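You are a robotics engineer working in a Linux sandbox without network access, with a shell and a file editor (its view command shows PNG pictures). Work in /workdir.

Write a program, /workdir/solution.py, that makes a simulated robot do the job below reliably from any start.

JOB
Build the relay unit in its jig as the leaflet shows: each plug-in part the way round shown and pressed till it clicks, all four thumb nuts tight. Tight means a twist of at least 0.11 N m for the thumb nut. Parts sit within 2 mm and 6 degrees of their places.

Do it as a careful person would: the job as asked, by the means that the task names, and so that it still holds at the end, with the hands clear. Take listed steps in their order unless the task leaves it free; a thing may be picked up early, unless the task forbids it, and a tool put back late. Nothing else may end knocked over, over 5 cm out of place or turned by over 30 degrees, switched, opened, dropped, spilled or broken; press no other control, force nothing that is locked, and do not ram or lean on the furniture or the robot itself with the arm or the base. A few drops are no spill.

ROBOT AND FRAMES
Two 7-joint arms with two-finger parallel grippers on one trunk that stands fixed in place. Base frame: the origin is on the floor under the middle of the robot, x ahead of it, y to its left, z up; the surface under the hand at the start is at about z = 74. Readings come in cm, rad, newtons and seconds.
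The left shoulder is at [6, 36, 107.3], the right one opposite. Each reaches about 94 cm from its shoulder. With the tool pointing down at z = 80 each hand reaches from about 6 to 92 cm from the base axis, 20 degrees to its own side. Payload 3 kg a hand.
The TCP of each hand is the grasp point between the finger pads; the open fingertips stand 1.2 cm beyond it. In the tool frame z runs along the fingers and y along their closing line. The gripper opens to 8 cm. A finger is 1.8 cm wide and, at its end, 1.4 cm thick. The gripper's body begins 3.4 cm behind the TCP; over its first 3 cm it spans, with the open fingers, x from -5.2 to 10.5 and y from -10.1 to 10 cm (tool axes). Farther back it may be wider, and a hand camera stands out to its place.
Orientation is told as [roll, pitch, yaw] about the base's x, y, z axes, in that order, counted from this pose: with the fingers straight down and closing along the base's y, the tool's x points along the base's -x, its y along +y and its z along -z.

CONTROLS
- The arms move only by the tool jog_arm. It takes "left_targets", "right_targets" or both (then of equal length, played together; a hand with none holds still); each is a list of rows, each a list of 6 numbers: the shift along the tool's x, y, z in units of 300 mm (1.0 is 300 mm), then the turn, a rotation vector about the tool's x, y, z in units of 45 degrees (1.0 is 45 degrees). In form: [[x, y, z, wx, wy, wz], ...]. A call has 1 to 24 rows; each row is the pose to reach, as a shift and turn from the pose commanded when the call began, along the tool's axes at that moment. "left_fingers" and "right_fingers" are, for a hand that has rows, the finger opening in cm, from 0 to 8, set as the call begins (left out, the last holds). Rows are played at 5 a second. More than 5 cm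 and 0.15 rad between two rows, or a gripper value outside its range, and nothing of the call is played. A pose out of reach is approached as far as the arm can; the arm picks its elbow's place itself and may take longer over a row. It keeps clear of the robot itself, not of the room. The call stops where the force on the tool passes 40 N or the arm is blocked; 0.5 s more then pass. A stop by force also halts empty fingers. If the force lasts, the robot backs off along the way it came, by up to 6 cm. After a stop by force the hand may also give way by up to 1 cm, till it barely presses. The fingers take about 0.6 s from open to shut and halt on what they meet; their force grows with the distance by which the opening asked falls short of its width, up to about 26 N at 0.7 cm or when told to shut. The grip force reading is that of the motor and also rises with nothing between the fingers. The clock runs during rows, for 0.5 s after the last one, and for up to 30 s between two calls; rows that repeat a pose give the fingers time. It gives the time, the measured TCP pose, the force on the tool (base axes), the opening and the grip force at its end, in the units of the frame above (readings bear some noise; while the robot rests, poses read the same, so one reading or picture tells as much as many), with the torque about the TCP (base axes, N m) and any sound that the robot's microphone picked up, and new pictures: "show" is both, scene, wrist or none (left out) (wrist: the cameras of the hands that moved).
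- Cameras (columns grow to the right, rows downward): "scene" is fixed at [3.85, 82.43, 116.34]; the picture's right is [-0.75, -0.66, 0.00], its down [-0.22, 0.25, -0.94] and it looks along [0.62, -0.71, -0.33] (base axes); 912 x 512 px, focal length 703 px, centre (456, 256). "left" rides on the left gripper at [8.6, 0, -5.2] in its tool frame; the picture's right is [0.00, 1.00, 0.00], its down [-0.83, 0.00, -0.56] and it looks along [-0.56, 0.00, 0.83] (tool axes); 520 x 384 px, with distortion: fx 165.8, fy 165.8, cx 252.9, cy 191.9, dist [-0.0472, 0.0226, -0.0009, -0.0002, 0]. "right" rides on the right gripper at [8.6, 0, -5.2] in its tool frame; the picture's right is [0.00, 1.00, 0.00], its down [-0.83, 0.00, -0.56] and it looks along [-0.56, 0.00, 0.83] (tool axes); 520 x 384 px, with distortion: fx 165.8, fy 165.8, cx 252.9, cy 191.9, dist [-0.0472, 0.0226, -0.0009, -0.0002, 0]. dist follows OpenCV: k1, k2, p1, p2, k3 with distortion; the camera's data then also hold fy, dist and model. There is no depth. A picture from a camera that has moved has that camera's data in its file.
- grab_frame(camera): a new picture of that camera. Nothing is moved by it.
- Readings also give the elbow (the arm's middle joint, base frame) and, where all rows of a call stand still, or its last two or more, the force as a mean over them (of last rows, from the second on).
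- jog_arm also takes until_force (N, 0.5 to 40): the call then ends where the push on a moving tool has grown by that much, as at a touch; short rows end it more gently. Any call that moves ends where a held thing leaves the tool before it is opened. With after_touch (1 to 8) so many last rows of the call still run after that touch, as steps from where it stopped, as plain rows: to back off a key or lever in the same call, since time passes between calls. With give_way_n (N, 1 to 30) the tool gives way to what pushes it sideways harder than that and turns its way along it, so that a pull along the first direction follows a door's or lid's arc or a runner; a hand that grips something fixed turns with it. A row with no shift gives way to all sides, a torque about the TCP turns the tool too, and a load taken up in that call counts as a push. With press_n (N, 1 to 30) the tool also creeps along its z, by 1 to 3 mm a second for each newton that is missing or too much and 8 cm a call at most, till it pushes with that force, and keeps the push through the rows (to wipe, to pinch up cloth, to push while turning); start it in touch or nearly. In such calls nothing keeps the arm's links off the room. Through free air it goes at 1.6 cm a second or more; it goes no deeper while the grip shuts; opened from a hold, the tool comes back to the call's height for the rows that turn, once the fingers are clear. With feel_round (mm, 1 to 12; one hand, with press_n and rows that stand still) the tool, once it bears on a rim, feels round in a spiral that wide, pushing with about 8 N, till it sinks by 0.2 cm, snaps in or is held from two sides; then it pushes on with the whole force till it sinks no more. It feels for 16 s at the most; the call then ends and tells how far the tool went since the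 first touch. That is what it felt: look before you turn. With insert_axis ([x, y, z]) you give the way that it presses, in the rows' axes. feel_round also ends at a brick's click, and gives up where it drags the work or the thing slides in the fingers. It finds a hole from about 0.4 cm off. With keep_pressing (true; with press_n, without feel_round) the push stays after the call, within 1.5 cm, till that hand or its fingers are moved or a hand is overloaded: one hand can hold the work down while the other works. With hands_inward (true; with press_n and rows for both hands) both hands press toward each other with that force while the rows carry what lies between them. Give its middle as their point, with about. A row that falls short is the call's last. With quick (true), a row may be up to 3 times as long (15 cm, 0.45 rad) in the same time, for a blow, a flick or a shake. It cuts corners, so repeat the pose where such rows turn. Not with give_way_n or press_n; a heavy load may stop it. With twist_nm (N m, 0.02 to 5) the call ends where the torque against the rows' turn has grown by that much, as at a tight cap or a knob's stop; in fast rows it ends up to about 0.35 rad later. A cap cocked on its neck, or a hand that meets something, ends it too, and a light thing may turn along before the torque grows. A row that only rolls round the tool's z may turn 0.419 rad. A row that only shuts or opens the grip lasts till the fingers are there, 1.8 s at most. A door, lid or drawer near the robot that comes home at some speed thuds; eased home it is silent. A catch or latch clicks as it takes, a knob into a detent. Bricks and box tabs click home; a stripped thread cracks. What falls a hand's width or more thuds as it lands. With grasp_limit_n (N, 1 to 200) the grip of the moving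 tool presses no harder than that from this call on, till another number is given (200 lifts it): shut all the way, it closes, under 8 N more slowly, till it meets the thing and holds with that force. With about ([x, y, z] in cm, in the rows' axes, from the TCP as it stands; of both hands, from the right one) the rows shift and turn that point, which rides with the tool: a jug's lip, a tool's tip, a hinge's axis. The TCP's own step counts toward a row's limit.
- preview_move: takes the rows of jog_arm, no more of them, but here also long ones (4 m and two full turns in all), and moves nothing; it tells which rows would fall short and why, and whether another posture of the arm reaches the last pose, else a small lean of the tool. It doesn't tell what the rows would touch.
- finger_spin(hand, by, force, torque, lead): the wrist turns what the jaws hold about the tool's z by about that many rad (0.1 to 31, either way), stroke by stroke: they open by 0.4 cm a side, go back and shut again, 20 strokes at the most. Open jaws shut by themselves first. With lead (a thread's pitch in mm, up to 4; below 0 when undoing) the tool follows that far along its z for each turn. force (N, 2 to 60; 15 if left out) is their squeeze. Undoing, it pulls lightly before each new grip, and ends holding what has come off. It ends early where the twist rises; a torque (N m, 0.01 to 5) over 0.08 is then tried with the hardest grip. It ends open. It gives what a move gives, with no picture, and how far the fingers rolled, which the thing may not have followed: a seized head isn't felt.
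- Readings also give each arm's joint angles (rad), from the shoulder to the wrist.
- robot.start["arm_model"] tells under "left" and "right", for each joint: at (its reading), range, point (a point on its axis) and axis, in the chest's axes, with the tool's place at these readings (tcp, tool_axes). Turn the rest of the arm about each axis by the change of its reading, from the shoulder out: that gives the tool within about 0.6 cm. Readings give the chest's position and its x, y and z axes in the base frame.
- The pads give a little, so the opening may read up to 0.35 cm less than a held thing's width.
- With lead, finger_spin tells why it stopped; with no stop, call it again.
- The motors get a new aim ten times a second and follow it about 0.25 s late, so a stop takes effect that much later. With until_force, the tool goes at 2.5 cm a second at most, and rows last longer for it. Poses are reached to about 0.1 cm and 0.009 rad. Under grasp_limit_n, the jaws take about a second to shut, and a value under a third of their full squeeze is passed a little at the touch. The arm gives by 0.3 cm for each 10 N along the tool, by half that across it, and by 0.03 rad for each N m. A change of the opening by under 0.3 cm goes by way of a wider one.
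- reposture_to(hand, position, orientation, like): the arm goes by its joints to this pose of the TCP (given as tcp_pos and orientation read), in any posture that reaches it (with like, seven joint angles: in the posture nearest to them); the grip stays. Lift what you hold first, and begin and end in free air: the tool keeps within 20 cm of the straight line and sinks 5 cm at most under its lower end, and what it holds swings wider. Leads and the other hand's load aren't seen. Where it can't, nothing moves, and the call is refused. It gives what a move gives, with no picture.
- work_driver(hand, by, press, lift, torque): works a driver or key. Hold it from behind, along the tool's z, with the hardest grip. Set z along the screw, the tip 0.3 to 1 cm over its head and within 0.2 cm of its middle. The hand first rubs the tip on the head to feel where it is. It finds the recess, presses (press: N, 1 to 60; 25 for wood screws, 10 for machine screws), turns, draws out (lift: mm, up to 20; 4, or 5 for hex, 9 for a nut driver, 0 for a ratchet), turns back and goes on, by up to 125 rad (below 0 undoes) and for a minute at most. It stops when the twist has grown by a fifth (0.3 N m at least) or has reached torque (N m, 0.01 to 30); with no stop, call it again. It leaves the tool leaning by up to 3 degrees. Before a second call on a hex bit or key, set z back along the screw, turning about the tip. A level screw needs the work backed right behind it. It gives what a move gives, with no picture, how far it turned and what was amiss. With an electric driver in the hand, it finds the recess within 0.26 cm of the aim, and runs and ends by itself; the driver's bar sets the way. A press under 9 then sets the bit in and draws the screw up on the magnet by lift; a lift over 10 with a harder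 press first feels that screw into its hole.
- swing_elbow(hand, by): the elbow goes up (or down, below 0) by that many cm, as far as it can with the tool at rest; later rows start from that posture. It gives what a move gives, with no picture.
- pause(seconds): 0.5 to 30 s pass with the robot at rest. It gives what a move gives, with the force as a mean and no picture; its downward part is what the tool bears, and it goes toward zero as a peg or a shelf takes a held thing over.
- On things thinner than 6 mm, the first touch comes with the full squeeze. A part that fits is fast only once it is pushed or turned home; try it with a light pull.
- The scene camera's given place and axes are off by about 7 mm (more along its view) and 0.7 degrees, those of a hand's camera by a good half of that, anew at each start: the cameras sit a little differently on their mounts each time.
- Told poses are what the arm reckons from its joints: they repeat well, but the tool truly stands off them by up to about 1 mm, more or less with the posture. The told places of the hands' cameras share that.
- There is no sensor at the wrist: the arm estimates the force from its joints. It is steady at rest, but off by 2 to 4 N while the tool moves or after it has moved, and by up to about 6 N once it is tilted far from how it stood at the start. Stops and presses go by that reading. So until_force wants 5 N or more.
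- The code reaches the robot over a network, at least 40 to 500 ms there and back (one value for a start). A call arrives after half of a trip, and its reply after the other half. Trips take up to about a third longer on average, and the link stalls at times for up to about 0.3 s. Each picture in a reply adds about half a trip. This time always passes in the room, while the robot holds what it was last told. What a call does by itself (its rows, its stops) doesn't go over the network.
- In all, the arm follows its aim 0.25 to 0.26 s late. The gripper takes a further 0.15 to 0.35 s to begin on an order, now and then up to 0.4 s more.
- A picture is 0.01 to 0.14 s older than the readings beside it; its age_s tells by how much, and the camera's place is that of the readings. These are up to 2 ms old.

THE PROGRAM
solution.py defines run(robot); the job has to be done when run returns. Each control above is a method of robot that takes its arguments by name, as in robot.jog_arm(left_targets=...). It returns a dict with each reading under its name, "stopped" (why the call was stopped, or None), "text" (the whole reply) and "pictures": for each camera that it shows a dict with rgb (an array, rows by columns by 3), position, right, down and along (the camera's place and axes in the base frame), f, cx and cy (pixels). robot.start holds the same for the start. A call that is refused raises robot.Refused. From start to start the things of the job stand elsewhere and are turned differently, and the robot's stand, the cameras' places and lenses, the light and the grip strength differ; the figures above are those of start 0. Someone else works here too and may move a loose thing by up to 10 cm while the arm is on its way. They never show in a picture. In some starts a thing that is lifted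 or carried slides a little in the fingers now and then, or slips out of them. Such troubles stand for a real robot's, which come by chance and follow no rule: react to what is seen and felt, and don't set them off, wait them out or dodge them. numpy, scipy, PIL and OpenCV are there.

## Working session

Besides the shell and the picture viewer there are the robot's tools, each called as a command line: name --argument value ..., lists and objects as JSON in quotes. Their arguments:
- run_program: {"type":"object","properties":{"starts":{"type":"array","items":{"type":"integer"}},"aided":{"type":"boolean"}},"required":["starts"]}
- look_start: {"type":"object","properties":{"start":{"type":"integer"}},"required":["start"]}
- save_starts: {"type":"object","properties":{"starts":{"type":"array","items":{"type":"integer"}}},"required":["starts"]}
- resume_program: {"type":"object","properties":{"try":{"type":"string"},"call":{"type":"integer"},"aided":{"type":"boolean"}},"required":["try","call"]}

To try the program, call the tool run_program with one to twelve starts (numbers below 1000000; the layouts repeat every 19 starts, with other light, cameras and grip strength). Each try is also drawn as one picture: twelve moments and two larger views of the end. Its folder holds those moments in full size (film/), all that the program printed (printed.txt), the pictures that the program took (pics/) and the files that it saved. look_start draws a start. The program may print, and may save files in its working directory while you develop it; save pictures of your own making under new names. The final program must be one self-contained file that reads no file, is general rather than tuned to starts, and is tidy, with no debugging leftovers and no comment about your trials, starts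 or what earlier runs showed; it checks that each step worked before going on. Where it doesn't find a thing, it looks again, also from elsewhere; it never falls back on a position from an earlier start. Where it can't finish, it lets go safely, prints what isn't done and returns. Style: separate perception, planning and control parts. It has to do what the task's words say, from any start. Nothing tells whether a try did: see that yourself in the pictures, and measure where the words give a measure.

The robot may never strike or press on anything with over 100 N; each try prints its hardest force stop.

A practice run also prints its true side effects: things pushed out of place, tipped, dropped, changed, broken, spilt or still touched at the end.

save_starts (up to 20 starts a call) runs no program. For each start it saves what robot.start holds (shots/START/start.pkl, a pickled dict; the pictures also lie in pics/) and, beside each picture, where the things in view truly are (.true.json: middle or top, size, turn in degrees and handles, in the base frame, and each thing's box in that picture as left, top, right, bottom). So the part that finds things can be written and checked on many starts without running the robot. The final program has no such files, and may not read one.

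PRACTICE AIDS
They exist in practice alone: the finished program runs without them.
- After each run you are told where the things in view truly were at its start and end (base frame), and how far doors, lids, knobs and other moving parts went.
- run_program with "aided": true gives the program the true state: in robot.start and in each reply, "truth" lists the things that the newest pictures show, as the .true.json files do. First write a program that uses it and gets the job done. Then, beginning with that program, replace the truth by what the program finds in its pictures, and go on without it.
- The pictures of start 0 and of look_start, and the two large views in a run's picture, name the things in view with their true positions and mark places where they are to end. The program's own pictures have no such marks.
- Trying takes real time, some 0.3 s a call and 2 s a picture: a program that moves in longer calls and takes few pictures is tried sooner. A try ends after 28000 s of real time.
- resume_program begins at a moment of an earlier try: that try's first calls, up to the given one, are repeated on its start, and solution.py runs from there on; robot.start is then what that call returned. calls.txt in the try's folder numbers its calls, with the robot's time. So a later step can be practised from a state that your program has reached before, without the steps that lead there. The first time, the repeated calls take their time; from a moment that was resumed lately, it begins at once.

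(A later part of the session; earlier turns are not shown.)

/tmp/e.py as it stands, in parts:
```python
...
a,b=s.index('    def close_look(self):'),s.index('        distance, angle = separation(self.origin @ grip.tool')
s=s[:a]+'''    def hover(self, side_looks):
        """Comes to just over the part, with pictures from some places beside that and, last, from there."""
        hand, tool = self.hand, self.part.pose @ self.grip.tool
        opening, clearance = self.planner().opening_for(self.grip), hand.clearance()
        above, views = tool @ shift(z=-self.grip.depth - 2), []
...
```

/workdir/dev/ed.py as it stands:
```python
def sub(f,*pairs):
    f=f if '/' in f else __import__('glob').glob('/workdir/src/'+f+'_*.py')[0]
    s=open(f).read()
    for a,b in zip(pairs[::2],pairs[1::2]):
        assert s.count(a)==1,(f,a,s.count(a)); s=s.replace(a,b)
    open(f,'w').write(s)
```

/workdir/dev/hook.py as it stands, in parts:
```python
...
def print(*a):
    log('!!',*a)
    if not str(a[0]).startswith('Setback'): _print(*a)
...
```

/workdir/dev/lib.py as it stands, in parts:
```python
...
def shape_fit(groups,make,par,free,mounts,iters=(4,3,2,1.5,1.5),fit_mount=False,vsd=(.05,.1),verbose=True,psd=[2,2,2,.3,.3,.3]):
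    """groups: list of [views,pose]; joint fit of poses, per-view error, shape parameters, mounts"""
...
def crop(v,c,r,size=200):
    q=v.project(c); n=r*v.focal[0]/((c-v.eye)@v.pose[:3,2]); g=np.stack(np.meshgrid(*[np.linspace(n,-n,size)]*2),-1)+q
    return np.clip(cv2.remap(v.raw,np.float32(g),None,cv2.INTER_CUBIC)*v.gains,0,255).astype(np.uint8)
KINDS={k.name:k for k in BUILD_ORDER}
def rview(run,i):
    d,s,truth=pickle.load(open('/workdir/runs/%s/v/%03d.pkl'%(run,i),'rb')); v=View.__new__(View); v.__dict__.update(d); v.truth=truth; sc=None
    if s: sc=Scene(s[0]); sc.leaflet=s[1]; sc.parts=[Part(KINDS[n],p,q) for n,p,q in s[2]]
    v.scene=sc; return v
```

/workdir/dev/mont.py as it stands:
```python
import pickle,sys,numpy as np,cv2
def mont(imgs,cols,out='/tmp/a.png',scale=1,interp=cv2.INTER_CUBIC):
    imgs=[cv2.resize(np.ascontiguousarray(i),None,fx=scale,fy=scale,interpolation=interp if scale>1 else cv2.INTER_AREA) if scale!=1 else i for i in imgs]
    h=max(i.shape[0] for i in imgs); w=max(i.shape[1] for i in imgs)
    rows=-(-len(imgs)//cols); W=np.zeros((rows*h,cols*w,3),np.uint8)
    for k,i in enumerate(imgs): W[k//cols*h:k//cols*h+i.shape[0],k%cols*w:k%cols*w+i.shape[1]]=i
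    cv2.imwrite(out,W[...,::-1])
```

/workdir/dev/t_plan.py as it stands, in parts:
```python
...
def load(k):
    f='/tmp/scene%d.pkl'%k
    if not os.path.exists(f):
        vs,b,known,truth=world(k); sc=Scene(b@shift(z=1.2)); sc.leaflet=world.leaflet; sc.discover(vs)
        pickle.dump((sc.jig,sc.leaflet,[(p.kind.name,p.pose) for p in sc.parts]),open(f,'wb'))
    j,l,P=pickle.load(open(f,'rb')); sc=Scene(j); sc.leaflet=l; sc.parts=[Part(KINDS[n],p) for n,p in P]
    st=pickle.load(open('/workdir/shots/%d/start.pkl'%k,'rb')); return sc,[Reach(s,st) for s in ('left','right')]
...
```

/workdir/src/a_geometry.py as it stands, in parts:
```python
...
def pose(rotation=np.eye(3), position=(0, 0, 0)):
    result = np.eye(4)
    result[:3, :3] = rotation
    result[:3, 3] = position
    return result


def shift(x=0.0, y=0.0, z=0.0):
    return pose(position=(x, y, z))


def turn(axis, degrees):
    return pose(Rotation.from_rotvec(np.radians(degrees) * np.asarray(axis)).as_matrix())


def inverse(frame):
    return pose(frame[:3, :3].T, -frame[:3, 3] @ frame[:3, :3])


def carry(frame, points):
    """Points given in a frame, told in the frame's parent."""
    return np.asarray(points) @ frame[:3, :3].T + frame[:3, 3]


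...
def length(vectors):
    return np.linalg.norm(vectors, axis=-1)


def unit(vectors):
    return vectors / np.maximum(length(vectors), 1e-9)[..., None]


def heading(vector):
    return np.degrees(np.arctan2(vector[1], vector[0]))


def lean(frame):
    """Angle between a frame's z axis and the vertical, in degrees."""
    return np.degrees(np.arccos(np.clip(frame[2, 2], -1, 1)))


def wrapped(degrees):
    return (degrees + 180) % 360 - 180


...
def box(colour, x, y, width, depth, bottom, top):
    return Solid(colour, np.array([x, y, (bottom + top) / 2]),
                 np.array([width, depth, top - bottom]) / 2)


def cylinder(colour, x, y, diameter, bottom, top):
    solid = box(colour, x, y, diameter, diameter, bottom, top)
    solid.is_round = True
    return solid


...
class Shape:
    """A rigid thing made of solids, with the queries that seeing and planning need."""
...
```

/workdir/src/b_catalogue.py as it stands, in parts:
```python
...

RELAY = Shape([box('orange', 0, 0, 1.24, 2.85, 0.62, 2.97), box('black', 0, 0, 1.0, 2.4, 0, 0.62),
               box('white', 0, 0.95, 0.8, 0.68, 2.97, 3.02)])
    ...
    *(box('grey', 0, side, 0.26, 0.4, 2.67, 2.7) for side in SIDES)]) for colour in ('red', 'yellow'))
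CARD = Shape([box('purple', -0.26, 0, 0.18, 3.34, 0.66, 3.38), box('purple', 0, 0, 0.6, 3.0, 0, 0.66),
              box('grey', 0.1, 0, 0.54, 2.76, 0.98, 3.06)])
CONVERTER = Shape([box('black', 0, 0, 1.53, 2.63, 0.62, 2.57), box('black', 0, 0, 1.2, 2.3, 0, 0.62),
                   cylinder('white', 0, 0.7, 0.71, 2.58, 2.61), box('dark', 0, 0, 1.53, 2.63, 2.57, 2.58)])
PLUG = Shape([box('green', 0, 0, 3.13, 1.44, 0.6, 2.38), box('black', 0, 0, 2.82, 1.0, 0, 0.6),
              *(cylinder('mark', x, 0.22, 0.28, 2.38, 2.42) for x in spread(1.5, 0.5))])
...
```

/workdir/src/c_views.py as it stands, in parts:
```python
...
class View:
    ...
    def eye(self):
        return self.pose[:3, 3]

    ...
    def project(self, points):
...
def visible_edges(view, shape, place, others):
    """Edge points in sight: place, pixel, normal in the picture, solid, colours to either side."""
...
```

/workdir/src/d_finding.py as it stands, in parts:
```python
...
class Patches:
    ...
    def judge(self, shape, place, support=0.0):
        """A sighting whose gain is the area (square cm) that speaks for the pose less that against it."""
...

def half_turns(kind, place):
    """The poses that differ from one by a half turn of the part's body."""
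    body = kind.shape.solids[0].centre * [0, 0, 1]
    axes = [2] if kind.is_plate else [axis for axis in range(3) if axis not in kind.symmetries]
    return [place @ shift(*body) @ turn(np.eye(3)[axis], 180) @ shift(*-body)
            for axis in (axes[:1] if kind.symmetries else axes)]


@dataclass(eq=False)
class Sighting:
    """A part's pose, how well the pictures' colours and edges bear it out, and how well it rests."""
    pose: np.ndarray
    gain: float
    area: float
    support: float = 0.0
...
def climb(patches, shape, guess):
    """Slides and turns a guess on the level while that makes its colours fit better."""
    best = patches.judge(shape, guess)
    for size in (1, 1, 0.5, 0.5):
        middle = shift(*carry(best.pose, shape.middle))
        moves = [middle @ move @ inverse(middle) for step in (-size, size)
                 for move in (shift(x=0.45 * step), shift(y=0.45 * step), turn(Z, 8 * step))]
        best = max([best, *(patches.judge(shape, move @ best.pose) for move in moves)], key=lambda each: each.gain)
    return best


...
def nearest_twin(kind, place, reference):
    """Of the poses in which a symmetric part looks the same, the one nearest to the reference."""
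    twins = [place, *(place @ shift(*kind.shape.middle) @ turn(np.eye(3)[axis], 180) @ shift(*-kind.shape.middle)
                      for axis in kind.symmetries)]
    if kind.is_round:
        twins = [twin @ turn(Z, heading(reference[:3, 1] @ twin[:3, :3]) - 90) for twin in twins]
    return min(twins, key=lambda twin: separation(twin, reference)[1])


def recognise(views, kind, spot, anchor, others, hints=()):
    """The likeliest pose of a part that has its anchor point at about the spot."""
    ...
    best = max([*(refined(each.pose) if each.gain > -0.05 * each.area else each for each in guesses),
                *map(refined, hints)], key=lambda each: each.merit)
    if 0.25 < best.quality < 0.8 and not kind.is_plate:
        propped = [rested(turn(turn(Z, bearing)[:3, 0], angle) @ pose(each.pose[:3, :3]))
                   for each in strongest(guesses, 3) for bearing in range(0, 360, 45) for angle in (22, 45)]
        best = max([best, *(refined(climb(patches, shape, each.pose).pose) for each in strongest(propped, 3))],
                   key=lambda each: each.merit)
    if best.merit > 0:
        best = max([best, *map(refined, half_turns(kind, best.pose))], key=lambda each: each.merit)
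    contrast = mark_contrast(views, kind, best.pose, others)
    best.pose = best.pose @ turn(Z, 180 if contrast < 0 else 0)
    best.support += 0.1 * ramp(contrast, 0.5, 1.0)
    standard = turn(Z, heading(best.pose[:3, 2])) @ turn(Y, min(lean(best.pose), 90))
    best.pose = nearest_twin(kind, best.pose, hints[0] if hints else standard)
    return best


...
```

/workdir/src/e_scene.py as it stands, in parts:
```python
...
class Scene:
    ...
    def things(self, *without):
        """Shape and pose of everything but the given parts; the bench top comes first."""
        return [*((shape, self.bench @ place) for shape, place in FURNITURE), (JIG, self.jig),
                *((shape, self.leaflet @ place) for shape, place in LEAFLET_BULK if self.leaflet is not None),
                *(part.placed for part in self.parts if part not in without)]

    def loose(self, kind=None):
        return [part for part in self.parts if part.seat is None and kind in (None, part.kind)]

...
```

```bash
cd /workdir && cat dev/t_conf.py dev/show.py dev/t_plan.py dev/ed.py; grep -h "confirm" runs/016_start*/log.txt | awk '{for(i=1;i<=NF;i++) if($i ~ /^q/) q=substr($i,2); l=$(NF-2); if (l>20) print int(q*10)/10}' | sort -n | uniq -c | tr '\n' ';'; python3 - <<'E'
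import pickle
d,s,t=pickle.load(open('/workdir/runs/016_start6/v/110.pkl','rb'))
print([q for q in t if 'card' in q['name']])
E
```

```text
"""re-run every logged confirm of some runs; print those that differ from the log or are doubtful"""
import sys,re; sys.path.insert(0,'/workdir/dev')
from lib import *
for run in sys.argv[1:]:
    n=0
    for l in open('/workdir/runs/%s/log.txt'%run):
        m=re.match(r'  PLAN \w+ ([a-z ]+) \[([^\]]*)\]',l)
        if m: name,mid=m[1],np.array(m[2].split(),float)
        m=re.match(r'  confirm v (\[[^\]]*\]) q(\S+) .*\[([^\]]*)\] lean (\d+)',l)
        if m:
            vs=[rview(run,i) for i in eval(m[1])]; sc=vs[-1].scene; n+=1
            if n>36: break
            p=min(sc.loose(KINDS[name]),key=lambda p:length(p.middle-mid)); a=p.kind.shape.solids[p.kind.telltales[0]].centre
            s=recognise(vs,p.kind,carry(p.pose,a),a,sc.things(p),[p.pose]); c=carry(s.pose,p.kind.shape.middle)
            if s.footing<1 or s.quality<.72 or abs(lean(s.pose)-int(m[4]))>5 or length(c-np.array(m[3].split(),float))>.1: print(run,m[1],name,'was',m[2],m[3],m[4],'now q%.2f f%.2f'%(s.quality,s.footing),c.round(2),round(lean(s.pose)))
"""show.py RUN ids... [z]  (z: zoom on the fingers)"""
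import sys; sys.path.insert(0,'/workdir/dev')
from lib import *
run=None; ims=[]; z='z' in sys.argv
for a in sys.argv[1:]:
    if 'start' in a: run=a
    elif a!='z':
        v=rview(run,int(a)); im=v.raw[::-1,::-1]
        im=cv2.resize(im[60:220,170:360],None,fx=2.4,fy=2.4,interpolation=cv2.INTER_CUBIC) if z else im.copy()
        cv2.putText(im,a,(4,16),0,.5,(255,255,0),1); ims.append(im)
mont(ims,min(len(ims),4 if z else 3))
import sys; sys.path.insert(0,'/workdir/dev')
from lib import *
def load(k):
    f='/tmp/scene%d.pkl'%k
    if not os.path.exists(f):
        vs,b,known,truth=world(k); sc=Scene(b@shift(z=1.2)); sc.leaflet=world.leaflet; sc.discover(vs)
        pickle.dump((sc.jig,sc.leaflet,[(p.kind.name,p.pose) for p in sc.parts]),open(f,'wb'))
    j,l,P=pickle.load(open(f,'rb')); sc=Scene(j); sc.leaflet=l; sc.parts=[Part(KINDS[n],p) for n,p in P]
    st=pickle.load(open('/workdir/shots/%d/start.pkl'%k,'rb')); return sc,[Reach(s,st) for s in ('left','right')]
if __name__=='__main__':
  for k in map(int,sys.argv[1:]):
    sc,R=load(k); out=[]; t00=time.time()
    for kind in BUILD_ORDER:
        n=0
        while sc.open_seats(kind) and n<8:
            n+=1; t0=time.time(); t=plan_transfer(sc,R,sc.loose(kind)) if sc.loose(kind) else None
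            if t is None: out.append('NONE:%s%s %.0fs'%(kind.name,[(p.middle.round(1),round(lean(p.pose))) for p in sc.loose(kind)],time.time()-t0)); break
            a,c=(180-lean(q@t.grip.tool) for q in (t.part.pose,t.goal))
            if t.cost>6 or not t.seat or c>5 or time.time()-t0>6: out.append('%s%s:%s c%.1f(%.1f) %d/%d %.0fs'%('' if t.seat else '*',t.part.kind.name.split()[-1],t.side[0],t.cost,t.grip.cost,round(a),round(c),time.time()-t0))
            t.part.pose=t.goal if t.seat or lean(t.goal)>40 else shift(*t.goal[:2,3],74)@turn(Z,heading(t.goal[:,0])); t.part.seat=t.seat
    print(k,len(sc.parts),'%.0fs'%(time.time()-t00),' | '.join(out),flush=True)
def sub(f,*pairs):
    f=f if '/' in f else __import__('glob').glob('/workdir/src/'+f+'_*.py')[0]
    s=open(f).read()
    for a,b in zip(pairs[::2],pairs[1::2]):
        assert s.count(a)==1,(f,a,s.count(a)); s=s.replace(a,b)
    open(f,'w').write(s)
      1 0;      2 0.2;      4 0.3;      6 0.4;     15 0.5;     12 0.6;     25 0.7;     30 0.8;     18 0.9;[{'name': 'logic card', 'centre': [34.0, 15.7, 74.3], 'size': [0.7, 3.4, 3.5], 'yaw': 149.0, 'tilt': 90, 'foot_top_z': [74.0, 74.7]}]
```

```bash
cd /workdir && cat > dev/cases.py <<'E'
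"""confirm cases of logged runs"""
import sys,re; sys.path.insert(0,'/workdir/dev')
from lib import *
def cases(*prefixes):
    out=[]
    for f in sorted(g for p in prefixes for g in glob.glob('/workdir/runs/%s*/log.txt'%p)):
        run=f.split('/')[-2]
        for l in open(f):
            m=re.match(r'  PLAN \w+ ([a-z ]+) \[([^\]]*)\] lean (\d+)',l)
            if m: name,mid,l0=m[1],np.array(m[2].split(),float),int(m[3])
            m=re.match(r'  confirm v (\[[^\]]*\]) q(\S+) .*\[([^\]]*)\] lean (\d+)',l)
            if m: out.append(dict(run=run,ids=eval(m[1]),name=name,mid=mid,l0=l0,q=float(m[2]),at=np.array(m[3].split(),float),lean=int(m[4])))
    return out
def load_case(c):
    vs=[rview(c['run'],i) for i in c['ids']]; sc=vs[-1].scene
    p=min(sc.loose(KINDS[c['name']]),key=lambda p:length(p.middle-c['mid']))
    T=[t for v in vs for t in v.truth or [] if c['name'] in t['name'] and length(t['centre']-c['mid'])<4]
    return vs,sc,p,(T[-1] if T else None)
def redo(c,hints=True):
    vs,sc,p,t=load_case(c); a=p.kind.shape.solids[p.kind.telltales[0]].centre
    return vs,sc,p,t,recognise(vs,p.kind,carry(p.pose,a),a,sc.things(p),[p.pose] if hints else [])
def tile(v,kind,P,size=150,r=2.6):
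    c=carry(P,kind.shape.middle); im=crop(v,c,r,size); q=v.project(c); n=r*v.focal[0]/((c-v.eye)@v.pose[:3,2]); e=visible_edges(v,kind.shape,P,())
    for p in ([] if e is None else e[1]):
        u=((q-p)/n+1)/2*(size-1); cv2.circle(im,(int(u[0]*8),int(u[1]*8)),4,(255,0,255),-1,cv2.LINE_AA,3)
    return im
E
python3 - <<'E'
import sys; sys.path.insert(0,'/workdir/dev')
from cases import *
C=[c for c in cases('016') if max(c['l0'],c['lean'])>20]; print(len(C))
ims=[];n=0
for c in C:
    if c['q']<.62:
        vs,sc,p,t=load_case(c)
        if t is None: continue
        print(n,c['run'],c['ids'],c['name'],c['q'],c['l0'],c['lean'],c['at'],t['centre'],t['yaw'],t['tilt']); n+=1
E
```

```text
117
0 016_start10 [43, 44] yellow fuse 0.22 0 90 [50.68 11.83 74.5 ] [50.9, 11.6, 74.4] -138.0 90
1 016_start10 [87, 88, 89, 90] logic card -0.02 4 85 [38.24  3.21 75.69] [39.5, 2.8, 74.3] -87.0 90
2 016_start10 [124, 125, 126, 127] logic card 0.36 90 78 [33.53  3.43 74.75] [33.4, 2.9, 74.3] 61.0 90
3 016_start10 [151, 152, 153, 154] logic card 0.4 90 90 [30.77 12.6  74.37] [30.3, 12.0, 74.3] 62.0 90
4 016_start10 [164, 165, 166, 167] logic card 0.59 90 90 [30.29 12.06 74.33] [30.3, 12.0, 74.3] 62.0 90
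5 016_start10 [169, 170, 171, 172] logic card 0.51 90 77 [30.33  0.51 74.57] [30.6, 0.0, 74.3] 122.0 90
6 016_start10 [240, 241, 242, 243] spacer 0.58 98 90 [ 66.88 -22.84  76.41] [66.8, -22.5, 76.1] 10.0 92
7 016_start12 [141, 142] spacer 0.59 0 89 [43.2  -5.05 74.57] [42.4, -4.9, 74.6] -99.0 90
8 016_start12 [143, 144, 145, 146] spacer 0.61 0 90 [43.21 -5.08 74.63] [42.4, -4.9, 74.6] -99.0 90
9 016_start14 [44, 45, 46, 47] relay -0.89 90 0 [ 30.85 -17.47  75.55] [31.1, -17.2, 74.6] -121.0 90
10 016_start16 [112, 113, 114, 115] power converter 0.61 90 0 [35.46  5.68 75.4 ] [35.4, 5.7, 75.3] -180.0 90
11 016_start18 [43, 44, 45, 46] relay 0.56 106 105 [62.22 -8.04 77.47] [62.3, -8.0, 77.6] 0.0 104
12 016_start18 [50, 51, 52, 53] relay 0.56 103 102 [62.29 -8.05 77.56] [62.3, -7.9, 77.6] 0.0 101
13 016_start18 [54, 55, 56, 57] relay 0.54 102 102 [62.23 -8.05 77.54] [62.3, -7.9, 77.6] 0.0 101
14 016_start18 [58, 59, 60, 61] relay 0.56 102 102 [62.26 -8.09 77.49] [62.3, -7.9, 77.6] 0.0 101
15 016_start18 [62, 63, 64] relay 0.59 102 103 [62.27 -8.07 77.48] [62.3, -7.9, 77.6] 0.0 101
16 016_start18 [65, 66, 67, 68] relay 0.56 103 102 [62.3  -8.05 77.56] [62.3, -7.9, 77.6] 0.0 101
17 016_start18 [69, 70, 71, 72] relay 0.59 102 102 [62.23 -8.   77.57] [62.3, -7.9, 77.6] 0.0 101
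18 016_start18 [122, 123, 124, 125] power converter 0.47 90 90 [55.66 -0.06 74.81] [55.6, -0.1, 74.8] -174.0 90
19 016_start18 [157, 158, 159, 160] logic card 0.56 90 90 [48.19 -7.27 74.3 ] [48.2, -7.1, 74.3] -29.0 90
20 016_start18 [170, 171, 172, 173] logic card 0.43 90 75 [45.53 -7.81 74.87] [45.2, -7.2, 74.3] -29.0 90
21 016_start18 [187, 188, 189, 190] logic card 0.39 90 79 [46.25 -3.53 74.97] [46.5, -3.8, 74.3] 92.0 90
22 016_start2 [50, 51, 52, 53] relay -0.53 180 0 [31.87 -5.16 75.51] [31.9, -5.1, 75.5] -15.0 177
23 016_start2 [68, 69, 70, 71] relay -0.53 180 0 [31.88 -5.09 75.51] [31.9, -5.1, 75.5] -15.0 177
24 016_start6 [97, 98, 99, 100] logic card 0.53 90 90 [30.44 -5.75 74.37] [30.9, -5.5, 74.3] 29.0 90
25 016_start6 [110, 111, 112, 113] logic card 0.61 90 87 [34.37 15.37 74.43] [34.0, 15.7, 74.3] 149.0 90
26 016_start7 [63, 64, 65, 66] logic card 0.58 90 90 [49.95 19.93 74.82] [50.0, 20.0, 74.8] 175.0 90
27 016_start7 [78, 79, 80, 81] logic card 0.43 90 90 [31.66 -1.77 74.33] [31.2, -2.0, 74.3] 30.0 90
28 016_start7 [107, 108, 109, 110] logic card 0.4 90 98 [31.49 -1.88 74.31] [31.2, -2.0, 74.3] 30.0 90
29 016_start7 [136, 137, 138, 139] logic card 0.58 90 90 [31.28 -1.91 74.32] [31.2, -2.0, 74.3] 30.0 90
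30 016_start7 [150, 151, 152, 153] logic card 0.28 90 90 [27.44 -4.08 74.36] [27.4, -4.1, 74.3] -148.0 90
31 016_start7 [172, 173, 174, 175] logic card 0.43 90 90 [27.38 -4.1  74.29] [27.4, -4.1, 74.3] -148.0 90
32 016_start7 [179, 180, 181, 182] logic card 0.36 90 93 [27.07 -4.29 74.34] [27.4, -4.1, 74.3] -148.0 90
33 016_start7 [186, 187, 188, 189] logic card 0.34 90 111 [27.14 -4.62 74.98] [27.4, -4.1, 74.3] -148.0 90
```

```bash
cd /workdir && python3 - <<'E'
import sys; sys.path.insert(0,'/workdir/dev')
from cases import *
C=[c for c in cases('016') if max(c['l0'],c['lean'])>20 and c['q']<.62 and load_case(c)[3]]
ims=[]
for n in (2,4,5,19,24,25,27,30,32,26,7,9,10,18,22,12):
    vs,sc,p,t,s=redo(C[n]); row=[tile(v,p.kind,s.pose,160,3) for v in vs]; row+=[0*row[0]]*(4-len(row)); cv2.putText(row[0],str(n),(3,14),0,.5,(255,255,0),1); ims+=row
mont(ims,8)
E
```

```text
(no output)
```

View /tmp/a.png

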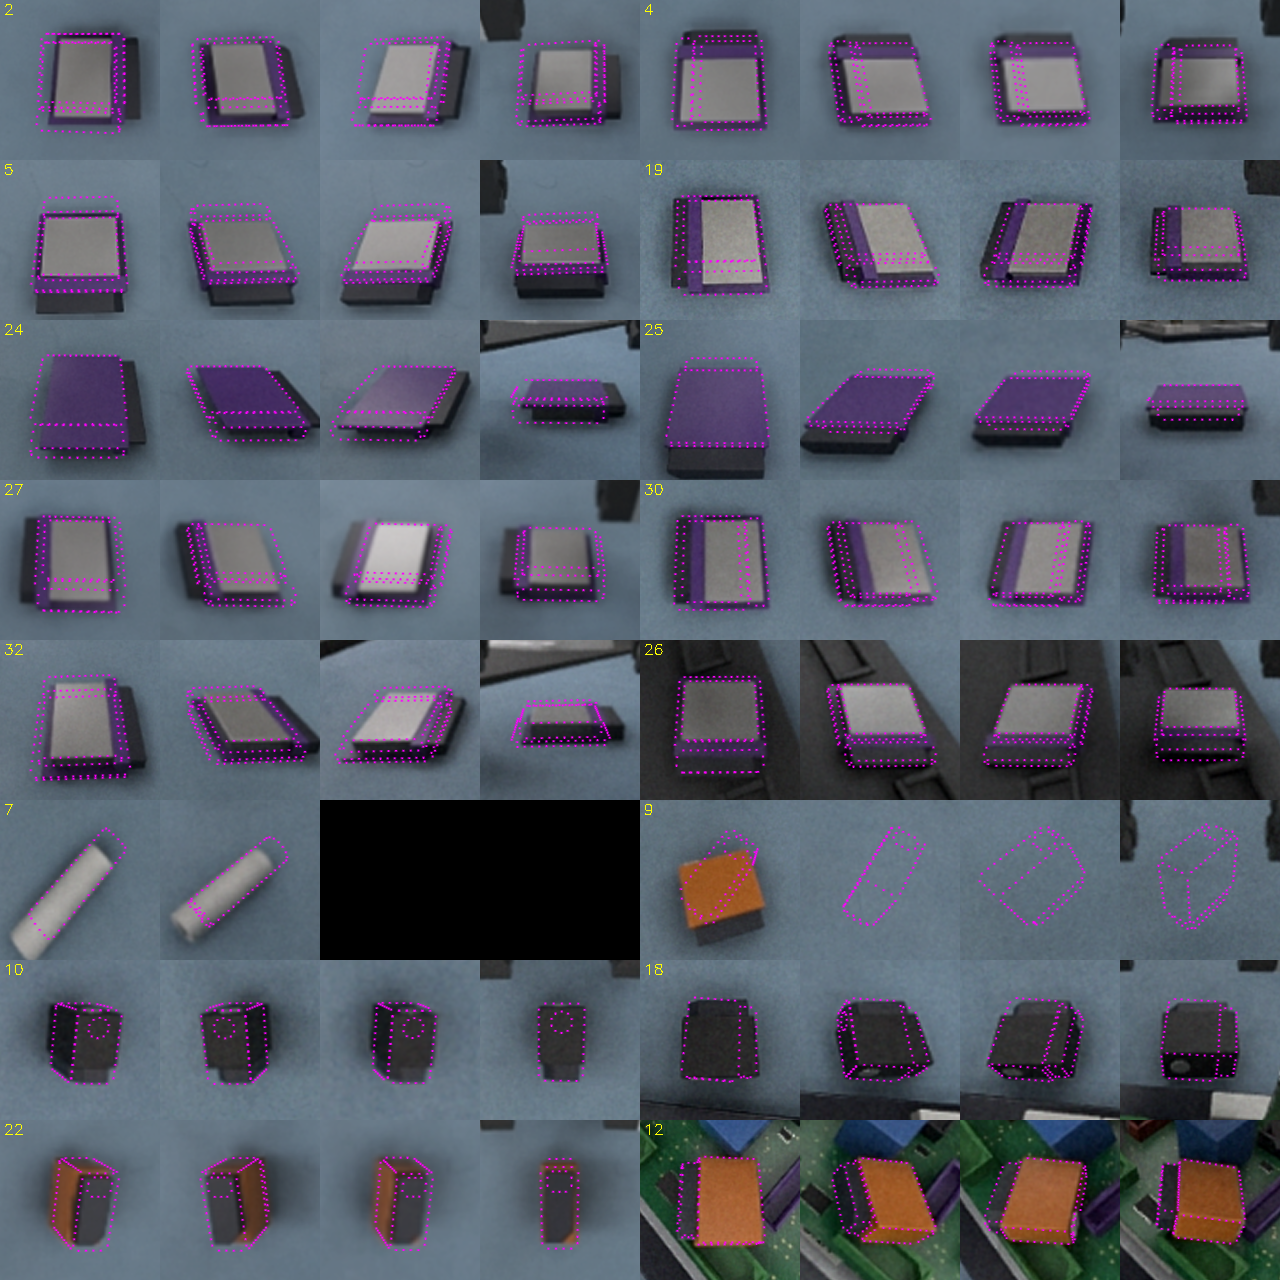

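```bash
cd /workdir && python3 - <<'E'
import sys; sys.path.insert(0,'dev')
from ed import sub
sub('b',"box('purple', 0, 0, 0.6, 3.0, 0, 0.66)","box('dark', 0, 0, 0.6, 3.0, 0, 0.66)",
 "box('black', 0, 0, 1.0, 2.4, 0, 0.62)","box('dark', 0, 0, 1.0, 2.4, 0, 0.62)",
 "box('black', 0, 0, 1.2, 2.3, 0, 0.62)","box('dark', 0, 0, 1.2, 2.3, 0, 0.62)",
 "box('black', 0, 0, 2.82, 1.0, 0, 0.6)","box('dark', 0, 0, 2.82, 1.0, 0, 0.6)")
sub('d','''def half_turns(kind, place):
    """The poses that differ from one by a half turn of the part's body."""
    body = kind.shape.solids[0].centre * [0, 0, 1]
    axes = [2] if kind.is_plate else [axis for axis in range(3) if axis not in kind.symmetries]
    return [place @ shift(*body) @ turn(np.eye(3)[axis], 180) @ shift(*-body)
            for axis in (axes[:1] if kind.symmetries else axes)]
''','''def half_turns(kind, place):
    """The poses that differ from one by a half turn of the part's body."""
    body = kind.shape.solids[0].centre * [0, 0, 1]
    axes = [2] if kind.is_plate else [axis for axis in range(3) if axis not in kind.symmetries]
    return [place @ turn_about(body, np.eye(3)[axis], 180) for axis in (axes[:1] if kind.symmetries else axes)]


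def look_alikes(kind, place):
    """The other poses in which a part fills about the same box."""
    size = kind.shape.high - kind.shape.low
    rotations = [] if kind.is_round else Rotation.create_group('O').as_matrix()[1:]
    return [place @ shift(*kind.shape.middle) @ pose(rotation) @ shift(*-kind.shape.middle)
            for rotation in rotations if np.allclose(abs(rotation @ size), size, atol=0.2)]
''',
'''    best = patches.judge(shape, guess)
    for size in (1, 1, 0.5, 0.5):
        middle = shift(*carry(best.pose, shape.middle))
        moves = [middle @ move @ inverse(middle) for step in (-size, size)
                 for move in (shift(x=0.45 * step), shift(y=0.45 * step), turn(Z, 8 * step))]
        best = max([best, *(patches.judge(shape, move @ best.pose) for move in moves)], key=lambda each: each.gain)
    return best
''','''    best, size = patches.judge(shape, guess), 1.0
    while size > 0.3:
        middle = carry(best.pose, shape.middle)
        moves = [move for step in (-size, size)
                 for move in (shift(x=0.45 * step), shift(y=0.45 * step), turn_about(middle, Z, 8 * step))]
        better = max([best, *(patches.judge(shape, move @ best.pose) for move in moves)], key=lambda each: each.gain)
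        best, size = better, size * (0.5 if better is best else 0.9)
    return best
''',
'''        best = max([best, *map(refined, half_turns(kind, best.pose))], key=lambda each: each.merit)
''','''        best = max([best, *map(refined, half_turns(kind, best.pose))], key=lambda each: each.merit)
    if 0.25 < best.quality < 0.9 and not kind.is_plate:
        best = max([best, *map(refined, look_alikes(kind, best.pose))], key=lambda each: each.merit)
''',
'''    twins = [place, *(place @ shift(*kind.shape.middle) @ turn(np.eye(3)[axis], 180) @ shift(*-kind.shape.middle)
                      for axis in kind.symmetries)]
''','''    twins = [place, *(place @ turn_about(kind.shape.middle, np.eye(3)[axis], 180) for axis in kind.symmetries)]
''')
sub('a','''def inverse(frame):''','''def turn_about(point, axis, degrees):
    return shift(*point) @ turn(axis, degrees) @ shift(*-point)


def inverse(frame):''')
E
cat > dev/t_lying.py <<'E'
import sys; sys.path.insert(0,'/workdir/dev')
from cases import *
from multiprocessing import Pool
def one(c):
    t0=time.time(); vs,sc,p,t,s=redo(c,HINT); m=carry(s.pose,p.kind.shape.middle); R=s.pose
    yaw=heading(R[:,0]) if abs(R[2,0])<.7 else heading(R[:,1])-90
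    dy=0 if p.kind.is_round else wrapped((yaw-t['yaw'])*(2 if p.kind.symmetries else 1))
    return (c['run'],c['ids'][0],c['name'].split()[-1],'was %.2f'%c['q'],'q%.2f'%s.quality,(m-t['centre']).round(2),round(lean(R)),t['tilt'],round(dy)),s.quality,length(m-t['centre']),abs(lean(R)-t['tilt']),dy,time.time()-t0
HINT='nohint' not in sys.argv
C=[c for c in cases(*[a for a in sys.argv[1:] if a[0]=='0']) if max(c['l0'],c['lean'])>20 or 'all' in sys.argv]
C=[c for c in C if load_case(c)[3] and (not [a for a in sys.argv if a[0]=='+'] or '+'+c['name'].split()[-1] in sys.argv)]
with Pool(2) as P: R=P.map(one,C)
for r,q,d,dl,dy,t in R:
    if q<.72 or d>.25 or dl>4 or abs(dy)>5: print(*r)
print(len(R),'mean q %.3f'%np.mean([r[1] for r in R]),'time %.1f'%np.mean([r[-1] for r in R]))
E
python3 -c "
from scipy.spatial.transform import Rotation as R
print(R.create_group('O').as_matrix()[0])"; timeout 550 python3 dev/t_lying.py 016
```

```text
[[ 1.  0.  0.]
 [ 0. -1.  0.]
 [ 0.  0. -1.]]
016_start10 43 fuse was 0.22 q0.75 [-0.44 -0.48  0.43] 90 90 -2
016_start10 55 fuse was 0.87 q0.87 [ 0.07 -0.1   0.04] 90 90 6
016_start10 82 card was 0.80 q0.80 [ 0.03 -0.06  0.07] 90 88 -31
016_start10 87 card was -0.02 q0.72 [-0.09 -0.05  0.08] 90 90 -125
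016_start10 119 card was 0.76 q0.66 [ 0.02 -0.15  0.04] 90 90 -124
016_start10 124 card was 0.36 q0.68 [-0.    0.04  0.03] 90 90 179
016_start10 137 card was 0.78 q0.69 [0.11 0.01 0.04] 90 90 178
016_start10 141 card was 0.66 q0.65 [-0.02 -0.03  0.07] 90 90 179
016_start10 146 card was 0.77 q0.68 [0.16 0.   0.03] 90 90 178
016_start10 151 card was 0.40 q0.67 [ 0.11 -0.01  0.03] 90 90 178
016_start10 164 card was 0.59 q0.73 [0.01 0.04 0.06] 90 90 178
016_start10 169 card was 0.51 q0.71 [ 0.09 -0.06  0.04] 90 90 179
016_start10 173 card was 0.64 q0.79 [ 0.07 -0.01  0.07] 90 90 179
016_start10 177 card was 0.87 q0.86 [0.   0.01 0.05] 90 90 179
016_start10 240 spacer was 0.58 q0.58 [ 0.08 -0.34  0.31] 90 92 0
016_start12 44 relay was 0.80 q0.81 [0.02 0.03 0.06] 90 90 -114
016_start12 58 fuse was 0.79 q0.79 [-0.02 -0.02  0.1 ] 90 90 -61
016_start12 65 fuse was 0.83 q0.83 [ 0.02 -0.01  0.09] 90 90 107
016_start12 100 card was 0.76 q0.72 [-0.01  0.16 -0.07] 69 70 13
016_start12 104 card was 0.68 q0.61 [ 0.07  0.11 -0.01] 79 70 13
016_start14 39 relay was 0.86 q0.87 [-0.05 -0.01 -0.  ] 93 90 176
016_start14 44 relay was -0.89 q-0.89 [-0.47 -0.08  0.95] 0 90 -142
016_start14 111 spacer was 0.86 q0.86 [0.02 0.   0.04] 75 105 0
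016_start16 45 relay was 0.85 q0.82 [-0.04 -0.11  0.02] 87 90 -89
016_start16 49 relay was 0.81 q0.81 [-0.07 -0.14  0.  ] 88 90 -89
016_start16 53 relay was 0.78 q0.78 [ 0.   -0.08  0.01] 93 90 -90
016_start16 60 relay was 0.89 q0.88 [0.01 0.01 0.01] 93 90 27
016_start16 92 converter was 0.81 q0.61 [0.66 0.09 0.  ] 90 90 2
016_start16 100 converter was 0.72 q0.72 [ 0.08 -0.05 -0.02] 90 90 3
016_start16 127 converter was 0.95 q0.76 [ 0.05 -0.01  0.04] 180 180 -180
016_start18 37 relay was 0.89 q0.88 [-0.07 -0.02  0.06] 90 90 34
016_start18 43 relay was 0.56 q0.60 [-0.08 -0.04 -0.12] 105 104 -49
016_start18 50 relay was 0.56 q0.61 [-0.01 -0.15 -0.05] 102 101 136
016_start18 54 relay was 0.54 q0.60 [-0.07 -0.15 -0.06] 102 101 -44
016_start18 58 relay was 0.56 q0.58 [-0.04 -0.19 -0.11] 102 101 136
016_start18 62 relay was 0.59 q0.59 [-0.03 -0.17 -0.11] 102 101 -44
016_start18 65 relay was 0.56 q0.61 [-0.   -0.15 -0.04] 102 101 -44
016_start18 69 relay was 0.59 q0.63 [-0.07 -0.1  -0.04] 102 101 -44
016_start18 103 fuse was 0.86 q0.86 [-0.01  0.    0.03] 90 90 -65
016_start18 133 converter was 0.72 q0.69 [-0.04 -0.06  0.01] 90 90 180
016_start18 138 converter was 0.69 q0.68 [-0.03  0.02  0.04] 90 90 1
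016_start18 152 card was 0.76 q0.70 [-0.06 -0.04  0.01] 90 90 52
016_start18 157 card was 0.56 q0.70 [-0.01 -0.18  0.01] 90 90 179
016_start18 161 card was 0.65 q0.75 [-0.06 -0.05  0.05] 87 90 179
016_start18 165 card was 0.76 q0.66 [-0.01 -0.    0.02] 90 90 179
016_start18 170 card was 0.43 q0.72 [ 0.01 -0.19  0.02] 90 90 178
016_start18 177 card was 0.82 q0.81 [ 0.08 -0.21 -0.  ] 90 90 178
016_start18 182 card was 0.75 q0.66 [ 0.01 -0.02  0.03] 90 90 178
016_start18 187 card was 0.39 q0.70 [-0.09 -0.03  0.02] 90 90 178
016_start18 194 card was 0.88 q0.86 [-0.1   0.02  0.01] 90 90 179
016_start2 38 relay was 0.68 q0.69 [ 0.01 -0.06  0.04] 90 90 17
016_start2 45 relay was 0.81 q0.83 [-0.    0.    0.03] 90 90 154
016_start2 50 relay was -0.53 q0.87 [-0.07 -0.09 -0.03] 176 177 179
016_start2 60 relay was 0.87 q0.87 [-0.06 -0.13 -0.05] 175 177 180
016_start2 64 relay was 0.73 q0.92 [-0.02 -0.01 -0.05] 177 177 180
016_start2 68 relay was -0.53 q0.89 [-0.07 -0.08 -0.03] 176 177 180
016_start2 77 relay was 0.82 q0.82 [-0.06 -0.15 -0.02] 180 177 180
016_start2 94 relay was 0.65 q0.85 [-0.1  -0.12 -0.02] 180 177 180
016_start6 35 relay was 0.91 q0.89 [-0.09 -0.01  0.05] 90 90 70
016_start6 76 converter was 0.75 q0.74 [-0.1   0.03 -0.01] 90 90 -25
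016_start6 92 card was 0.64 q0.84 [-0.06  0.09  0.12] 90 90 119
016_start6 97 card was 0.53 q0.60 [0.02 0.07 0.05] 90 90 -179
016_start6 101 card was 0.66 q0.77 [-0.08  0.02  0.13] 90 90 -179
016_start6 106 card was 0.77 q0.88 [-0.14  0.02  0.12] 86 90 -178
016_start6 110 card was 0.61 q0.82 [-0.19 -0.    0.09] 90 90 -179
016_start6 115 card was 0.76 q0.83 [-0.01 -0.02  0.13] 90 90 -7
016_start6 119 card was 0.88 q0.78 [-0.09  0.04  0.13] 90 90 -7
016_start6 123 card was 0.92 q0.82 [-0.02 -0.01  0.13] 90 90 -6
016_start7 63 card was 0.58 q0.53 [-0.05 -0.06  0.02] 90 90 -102
016_start7 68 card was 0.82 q0.78 [ 0.   -0.02  0.03] 90 90 179
016_start7 73 card was 0.73 q0.63 [-0.01  0.    0.03] 90 90 179
016_start7 78 card was 0.43 q0.67 [0.1  0.04 0.01] 90 90 179
016_start7 107 card was 0.40 q0.62 [0.07 0.01 0.02] 90 90 179
016_start7 136 card was 0.58 q0.76 [0.09 0.08 0.05] 90 90 179
016_start7 141 card was 0.76 q0.75 [-0.09 -0.01  0.02] 90 90 179
016_start7 145 card was 0.74 q0.64 [-0.12  0.05  0.02] 90 90 179
016_start7 150 card was 0.28 q0.62 [-0.05 -0.04  0.04] 90 90 178
016_start7 172 card was 0.43 q0.73 [ 0.02 -0.    0.02] 90 90 179
016_start7 179 card was 0.36 q0.68 [ 0.03 -0.01  0.01] 90 90 179
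016_start7 186 card was 0.34 q0.71 [ 0.03 -0.03  0.03] 90 90 179
016_start7 193 card was 0.71 q0.69 [ 0.02 -0.01  0.04] 90 90 179
016_start7 197 card was 0.74 q0.67 [ 0.   -0.04  0.05] 90 90 179
117 mean q 0.763 time 2.8
```

```bash
cd /workdir && python3 - <<'E'
import sys; sys.path.insert(0,'dev')
from ed import sub
sub('d',"Rotation.create_group('O').as_matrix()[1:]","Rotation.create_group('O').as_matrix()",'"""The other poses in which a part fills','"""The poses in which a part fills')
from cases import *
C={(c['run'][4:],c['ids'][0]):c for c in cases('016')}
ims=[]
for k,js in ((('start18',182),(1,2,3)),(('start18',157),(1,2)),(('start6',97),(1,3)),(('start7',179),(3,)),(('start18',177),(1,3))):
    vs,sc,p,t,s=redo(C[k])
    for j in js: ims.append((crop(vs[j],carry(s.pose,p.kind.shape.middle),2.4,256),tile(vs[j],p.kind,s.pose,256,2.4)))
mont([a[i] for r in (0,5) for i in (0,1) for a in ims[r:r+5]],5)
E
```

```text
(no output)
```

View /tmp/a.png

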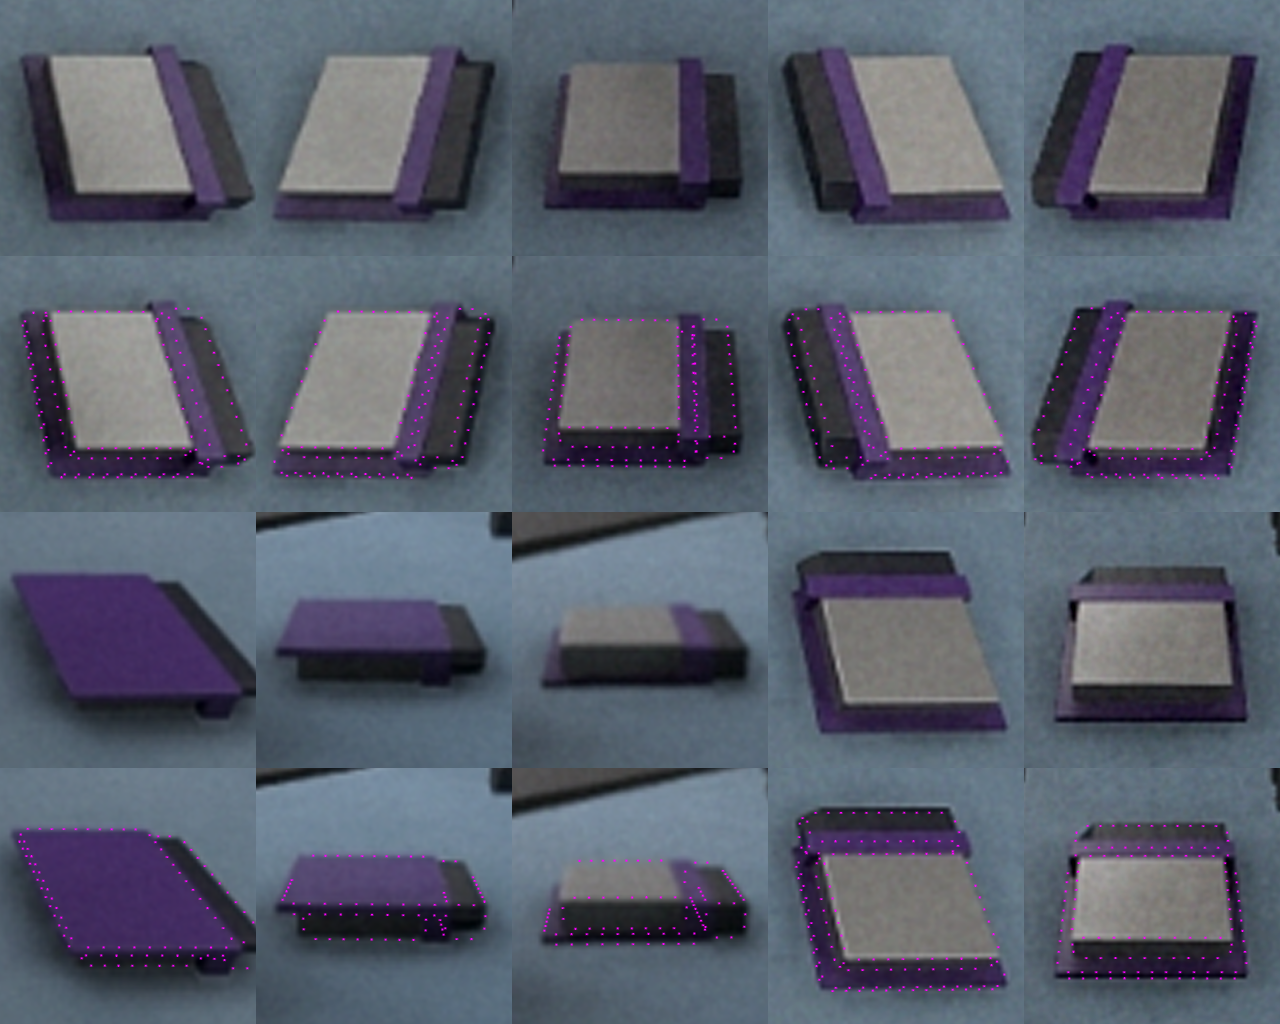

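```bash
cd /workdir && cat > dev/m_feet.py <<'E'
import sys; sys.path.insert(0,'/workdir/dev')
from cases import *
from multiprocessing import Pool
MODELS={
'logic card':(lambda p:Shape([box('purple',p['px'],0,p['pt'],p['L'],p['f'],p['H']),box('dark',0,0,p['ft'],p['fl'],0,p['f']),box('grey',(p['cx']+p['px']+p['pt']/2)/2,0,p['cx']-p['px']-p['pt']/2,p['cl'],p['s'],p['ch']),box('purple',0,0,p['st'],p['L'],p['f'],p['s'])]),
  dict(px=-.27,pt=.16,L=3.36,f=.6,H=3.4,ft=.55,fl=3.0,cx=.35,cl=2.76,s=1.05,ch=3.1,st=.7)),
'relay':(lambda p:Shape([box('orange',0,0,p['w'],p['L'],p['f'],p['H']),box('dark',0,0,p['ft'],p['fl'],0,p['f']),box('white',0,.95,.8,.68,p['H'],p['H']+.05)]),dict(w=1.24,L=2.85,f=.62,H=2.97,ft=1.,fl=2.4)),
'power converter':(lambda p:Shape([box('black',0,0,p['w'],p['L'],p['f'],p['H']),box('dark',0,0,p['ft'],p['fl'],0,p['f']),cylinder('white',0,.7,.71,p['H'],p['H']+.04)]),dict(w=1.53,L=2.63,f=.62,H=2.57,ft=1.2,fl=2.3)),
'red fuse':(lambda p:Shape([box('red',0,0,p['w'],p['L'],p['f'],p['H']),box('grey',0,0,p['ft'],p['fl'],0,p['f'])]),dict(w=.84,L=2.84,f=.66,H=2.67,ft=.6,fl=2.4)),
'yellow fuse':(lambda p:Shape([box('yellow',0,0,p['w'],p['L'],p['f'],p['H']),box('grey',0,0,p['ft'],p['fl'],0,p['f'])]),dict(w=.84,L=2.84,f=.66,H=2.67,ft=.6,fl=2.4)),
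'terminal plug':(lambda p:Shape([box('green',0,0,p['w'],p['L'],p['f'],p['H']),box('dark',0,0,p['ft'],p['fl'],0,p['f'])]),dict(w=3.13,L=1.44,f=.6,H=2.38,ft=2.82,fl=1.))}
def one(name):
    C=[c for c in cases('016') if c['name']==name]; G=[]; ims=[]
    for c in [c for c in C if c['lean']>20][::1+('card' in name or 'relay' in name)]+[c for c in C if c['lean']<20][:4]:
        vs,sc,p,t,s=redo(c)
        if t and s.quality>.6 and length(carry(s.pose,p.kind.shape.middle)-t['centre'])<.22 and abs(lean(s.pose)-t['tilt'])<5:
            for v in vs: v.told=v.pose
            G.append([vs,s.pose])
            if lean(s.pose)>20:
                v=min(vs,key=lambda v:unit(v.eye-s.pose[:3,3])@s.pose[:3,2]); ims.append(crop(v,carry(s.pose,p.kind.shape.middle),2.4,160))
    make,par=MODELS[name]; print(name,len(G),end=' ')
    shape_fit(G,make,par,list(par),{'left':np.eye(4),'right':np.eye(4)},iters=(3,2.5,2,1.5,1.5),vsd=(.03,.05)); sys.stdout.flush()
    ims=ims[::max(1,len(ims)//8)][:8]; return ims+[np.zeros((160,160,3),np.uint8)]*(8-len(ims))
with Pool(2) as P: mont(sum(P.map(one,list(MODELS),1)[1:],[]),8)
E
timeout 550 python3 dev/m_feet.py; python3 - <<'E'
import pickle
d,s,t=pickle.load(open('/workdir/runs/016_start6/v/000.pkl','rb'))
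print({q['name']:q['size'] for q in t})
E
```

```text
relay 20 res 0.224 w=1.257(5) L=2.861(6) f=0.628(6) H=2.863(6) ft=0.975(9) fl=2.458(15)
logic card 26 res 0.222 px=-0.275(7) pt=0.113(7) L=3.396(5) f=0.582(3) H=3.487(5) ft=0.630(10) fl=2.956(9) cx=0.315(6) cl=2.775(5) s=1.092(3) ch=3.165(5) st=0.645(11)
red fuse 6 res 0.247 w=0.860(7) L=2.842(12) f=0.645(17) H=2.654(19) ft=0.559(48) fl=2.364(36)
yellow fuse 9 res 0.236 w=0.850(8) L=2.854(8) f=0.600(14) H=2.611(16) ft=0.655(43) fl=2.349(30)
power converter 16 res 0.211 w=1.557(5) L=2.653(6) f=0.628(8) H=2.553(7) ft=1.257(11) fl=2.252(11)
terminal plug 9 res 0.185 w=3.163(8) L=1.466(7) f=0.632(23) H=2.362(23) ft=2.883(26) fl=1.069(50)
{'main board': [17.0, 11.0, 3.0], 'long spacer': [1.2, 1.2, 4.0], 'guard cover': [18.0, 12.0, 2.1], 'plug-in relay': [1.3, 2.9, 3.0], 'red fuse': [0.9, 2.9, 2.7], 'yellow fuse': [0.9, 2.9, 2.7], 'logic card': [0.7, 3.4, 3.5], 'power converter': [1.6, 2.7, 2.6], 'terminal plug': [3.2, 1.5, 2.4]}
```

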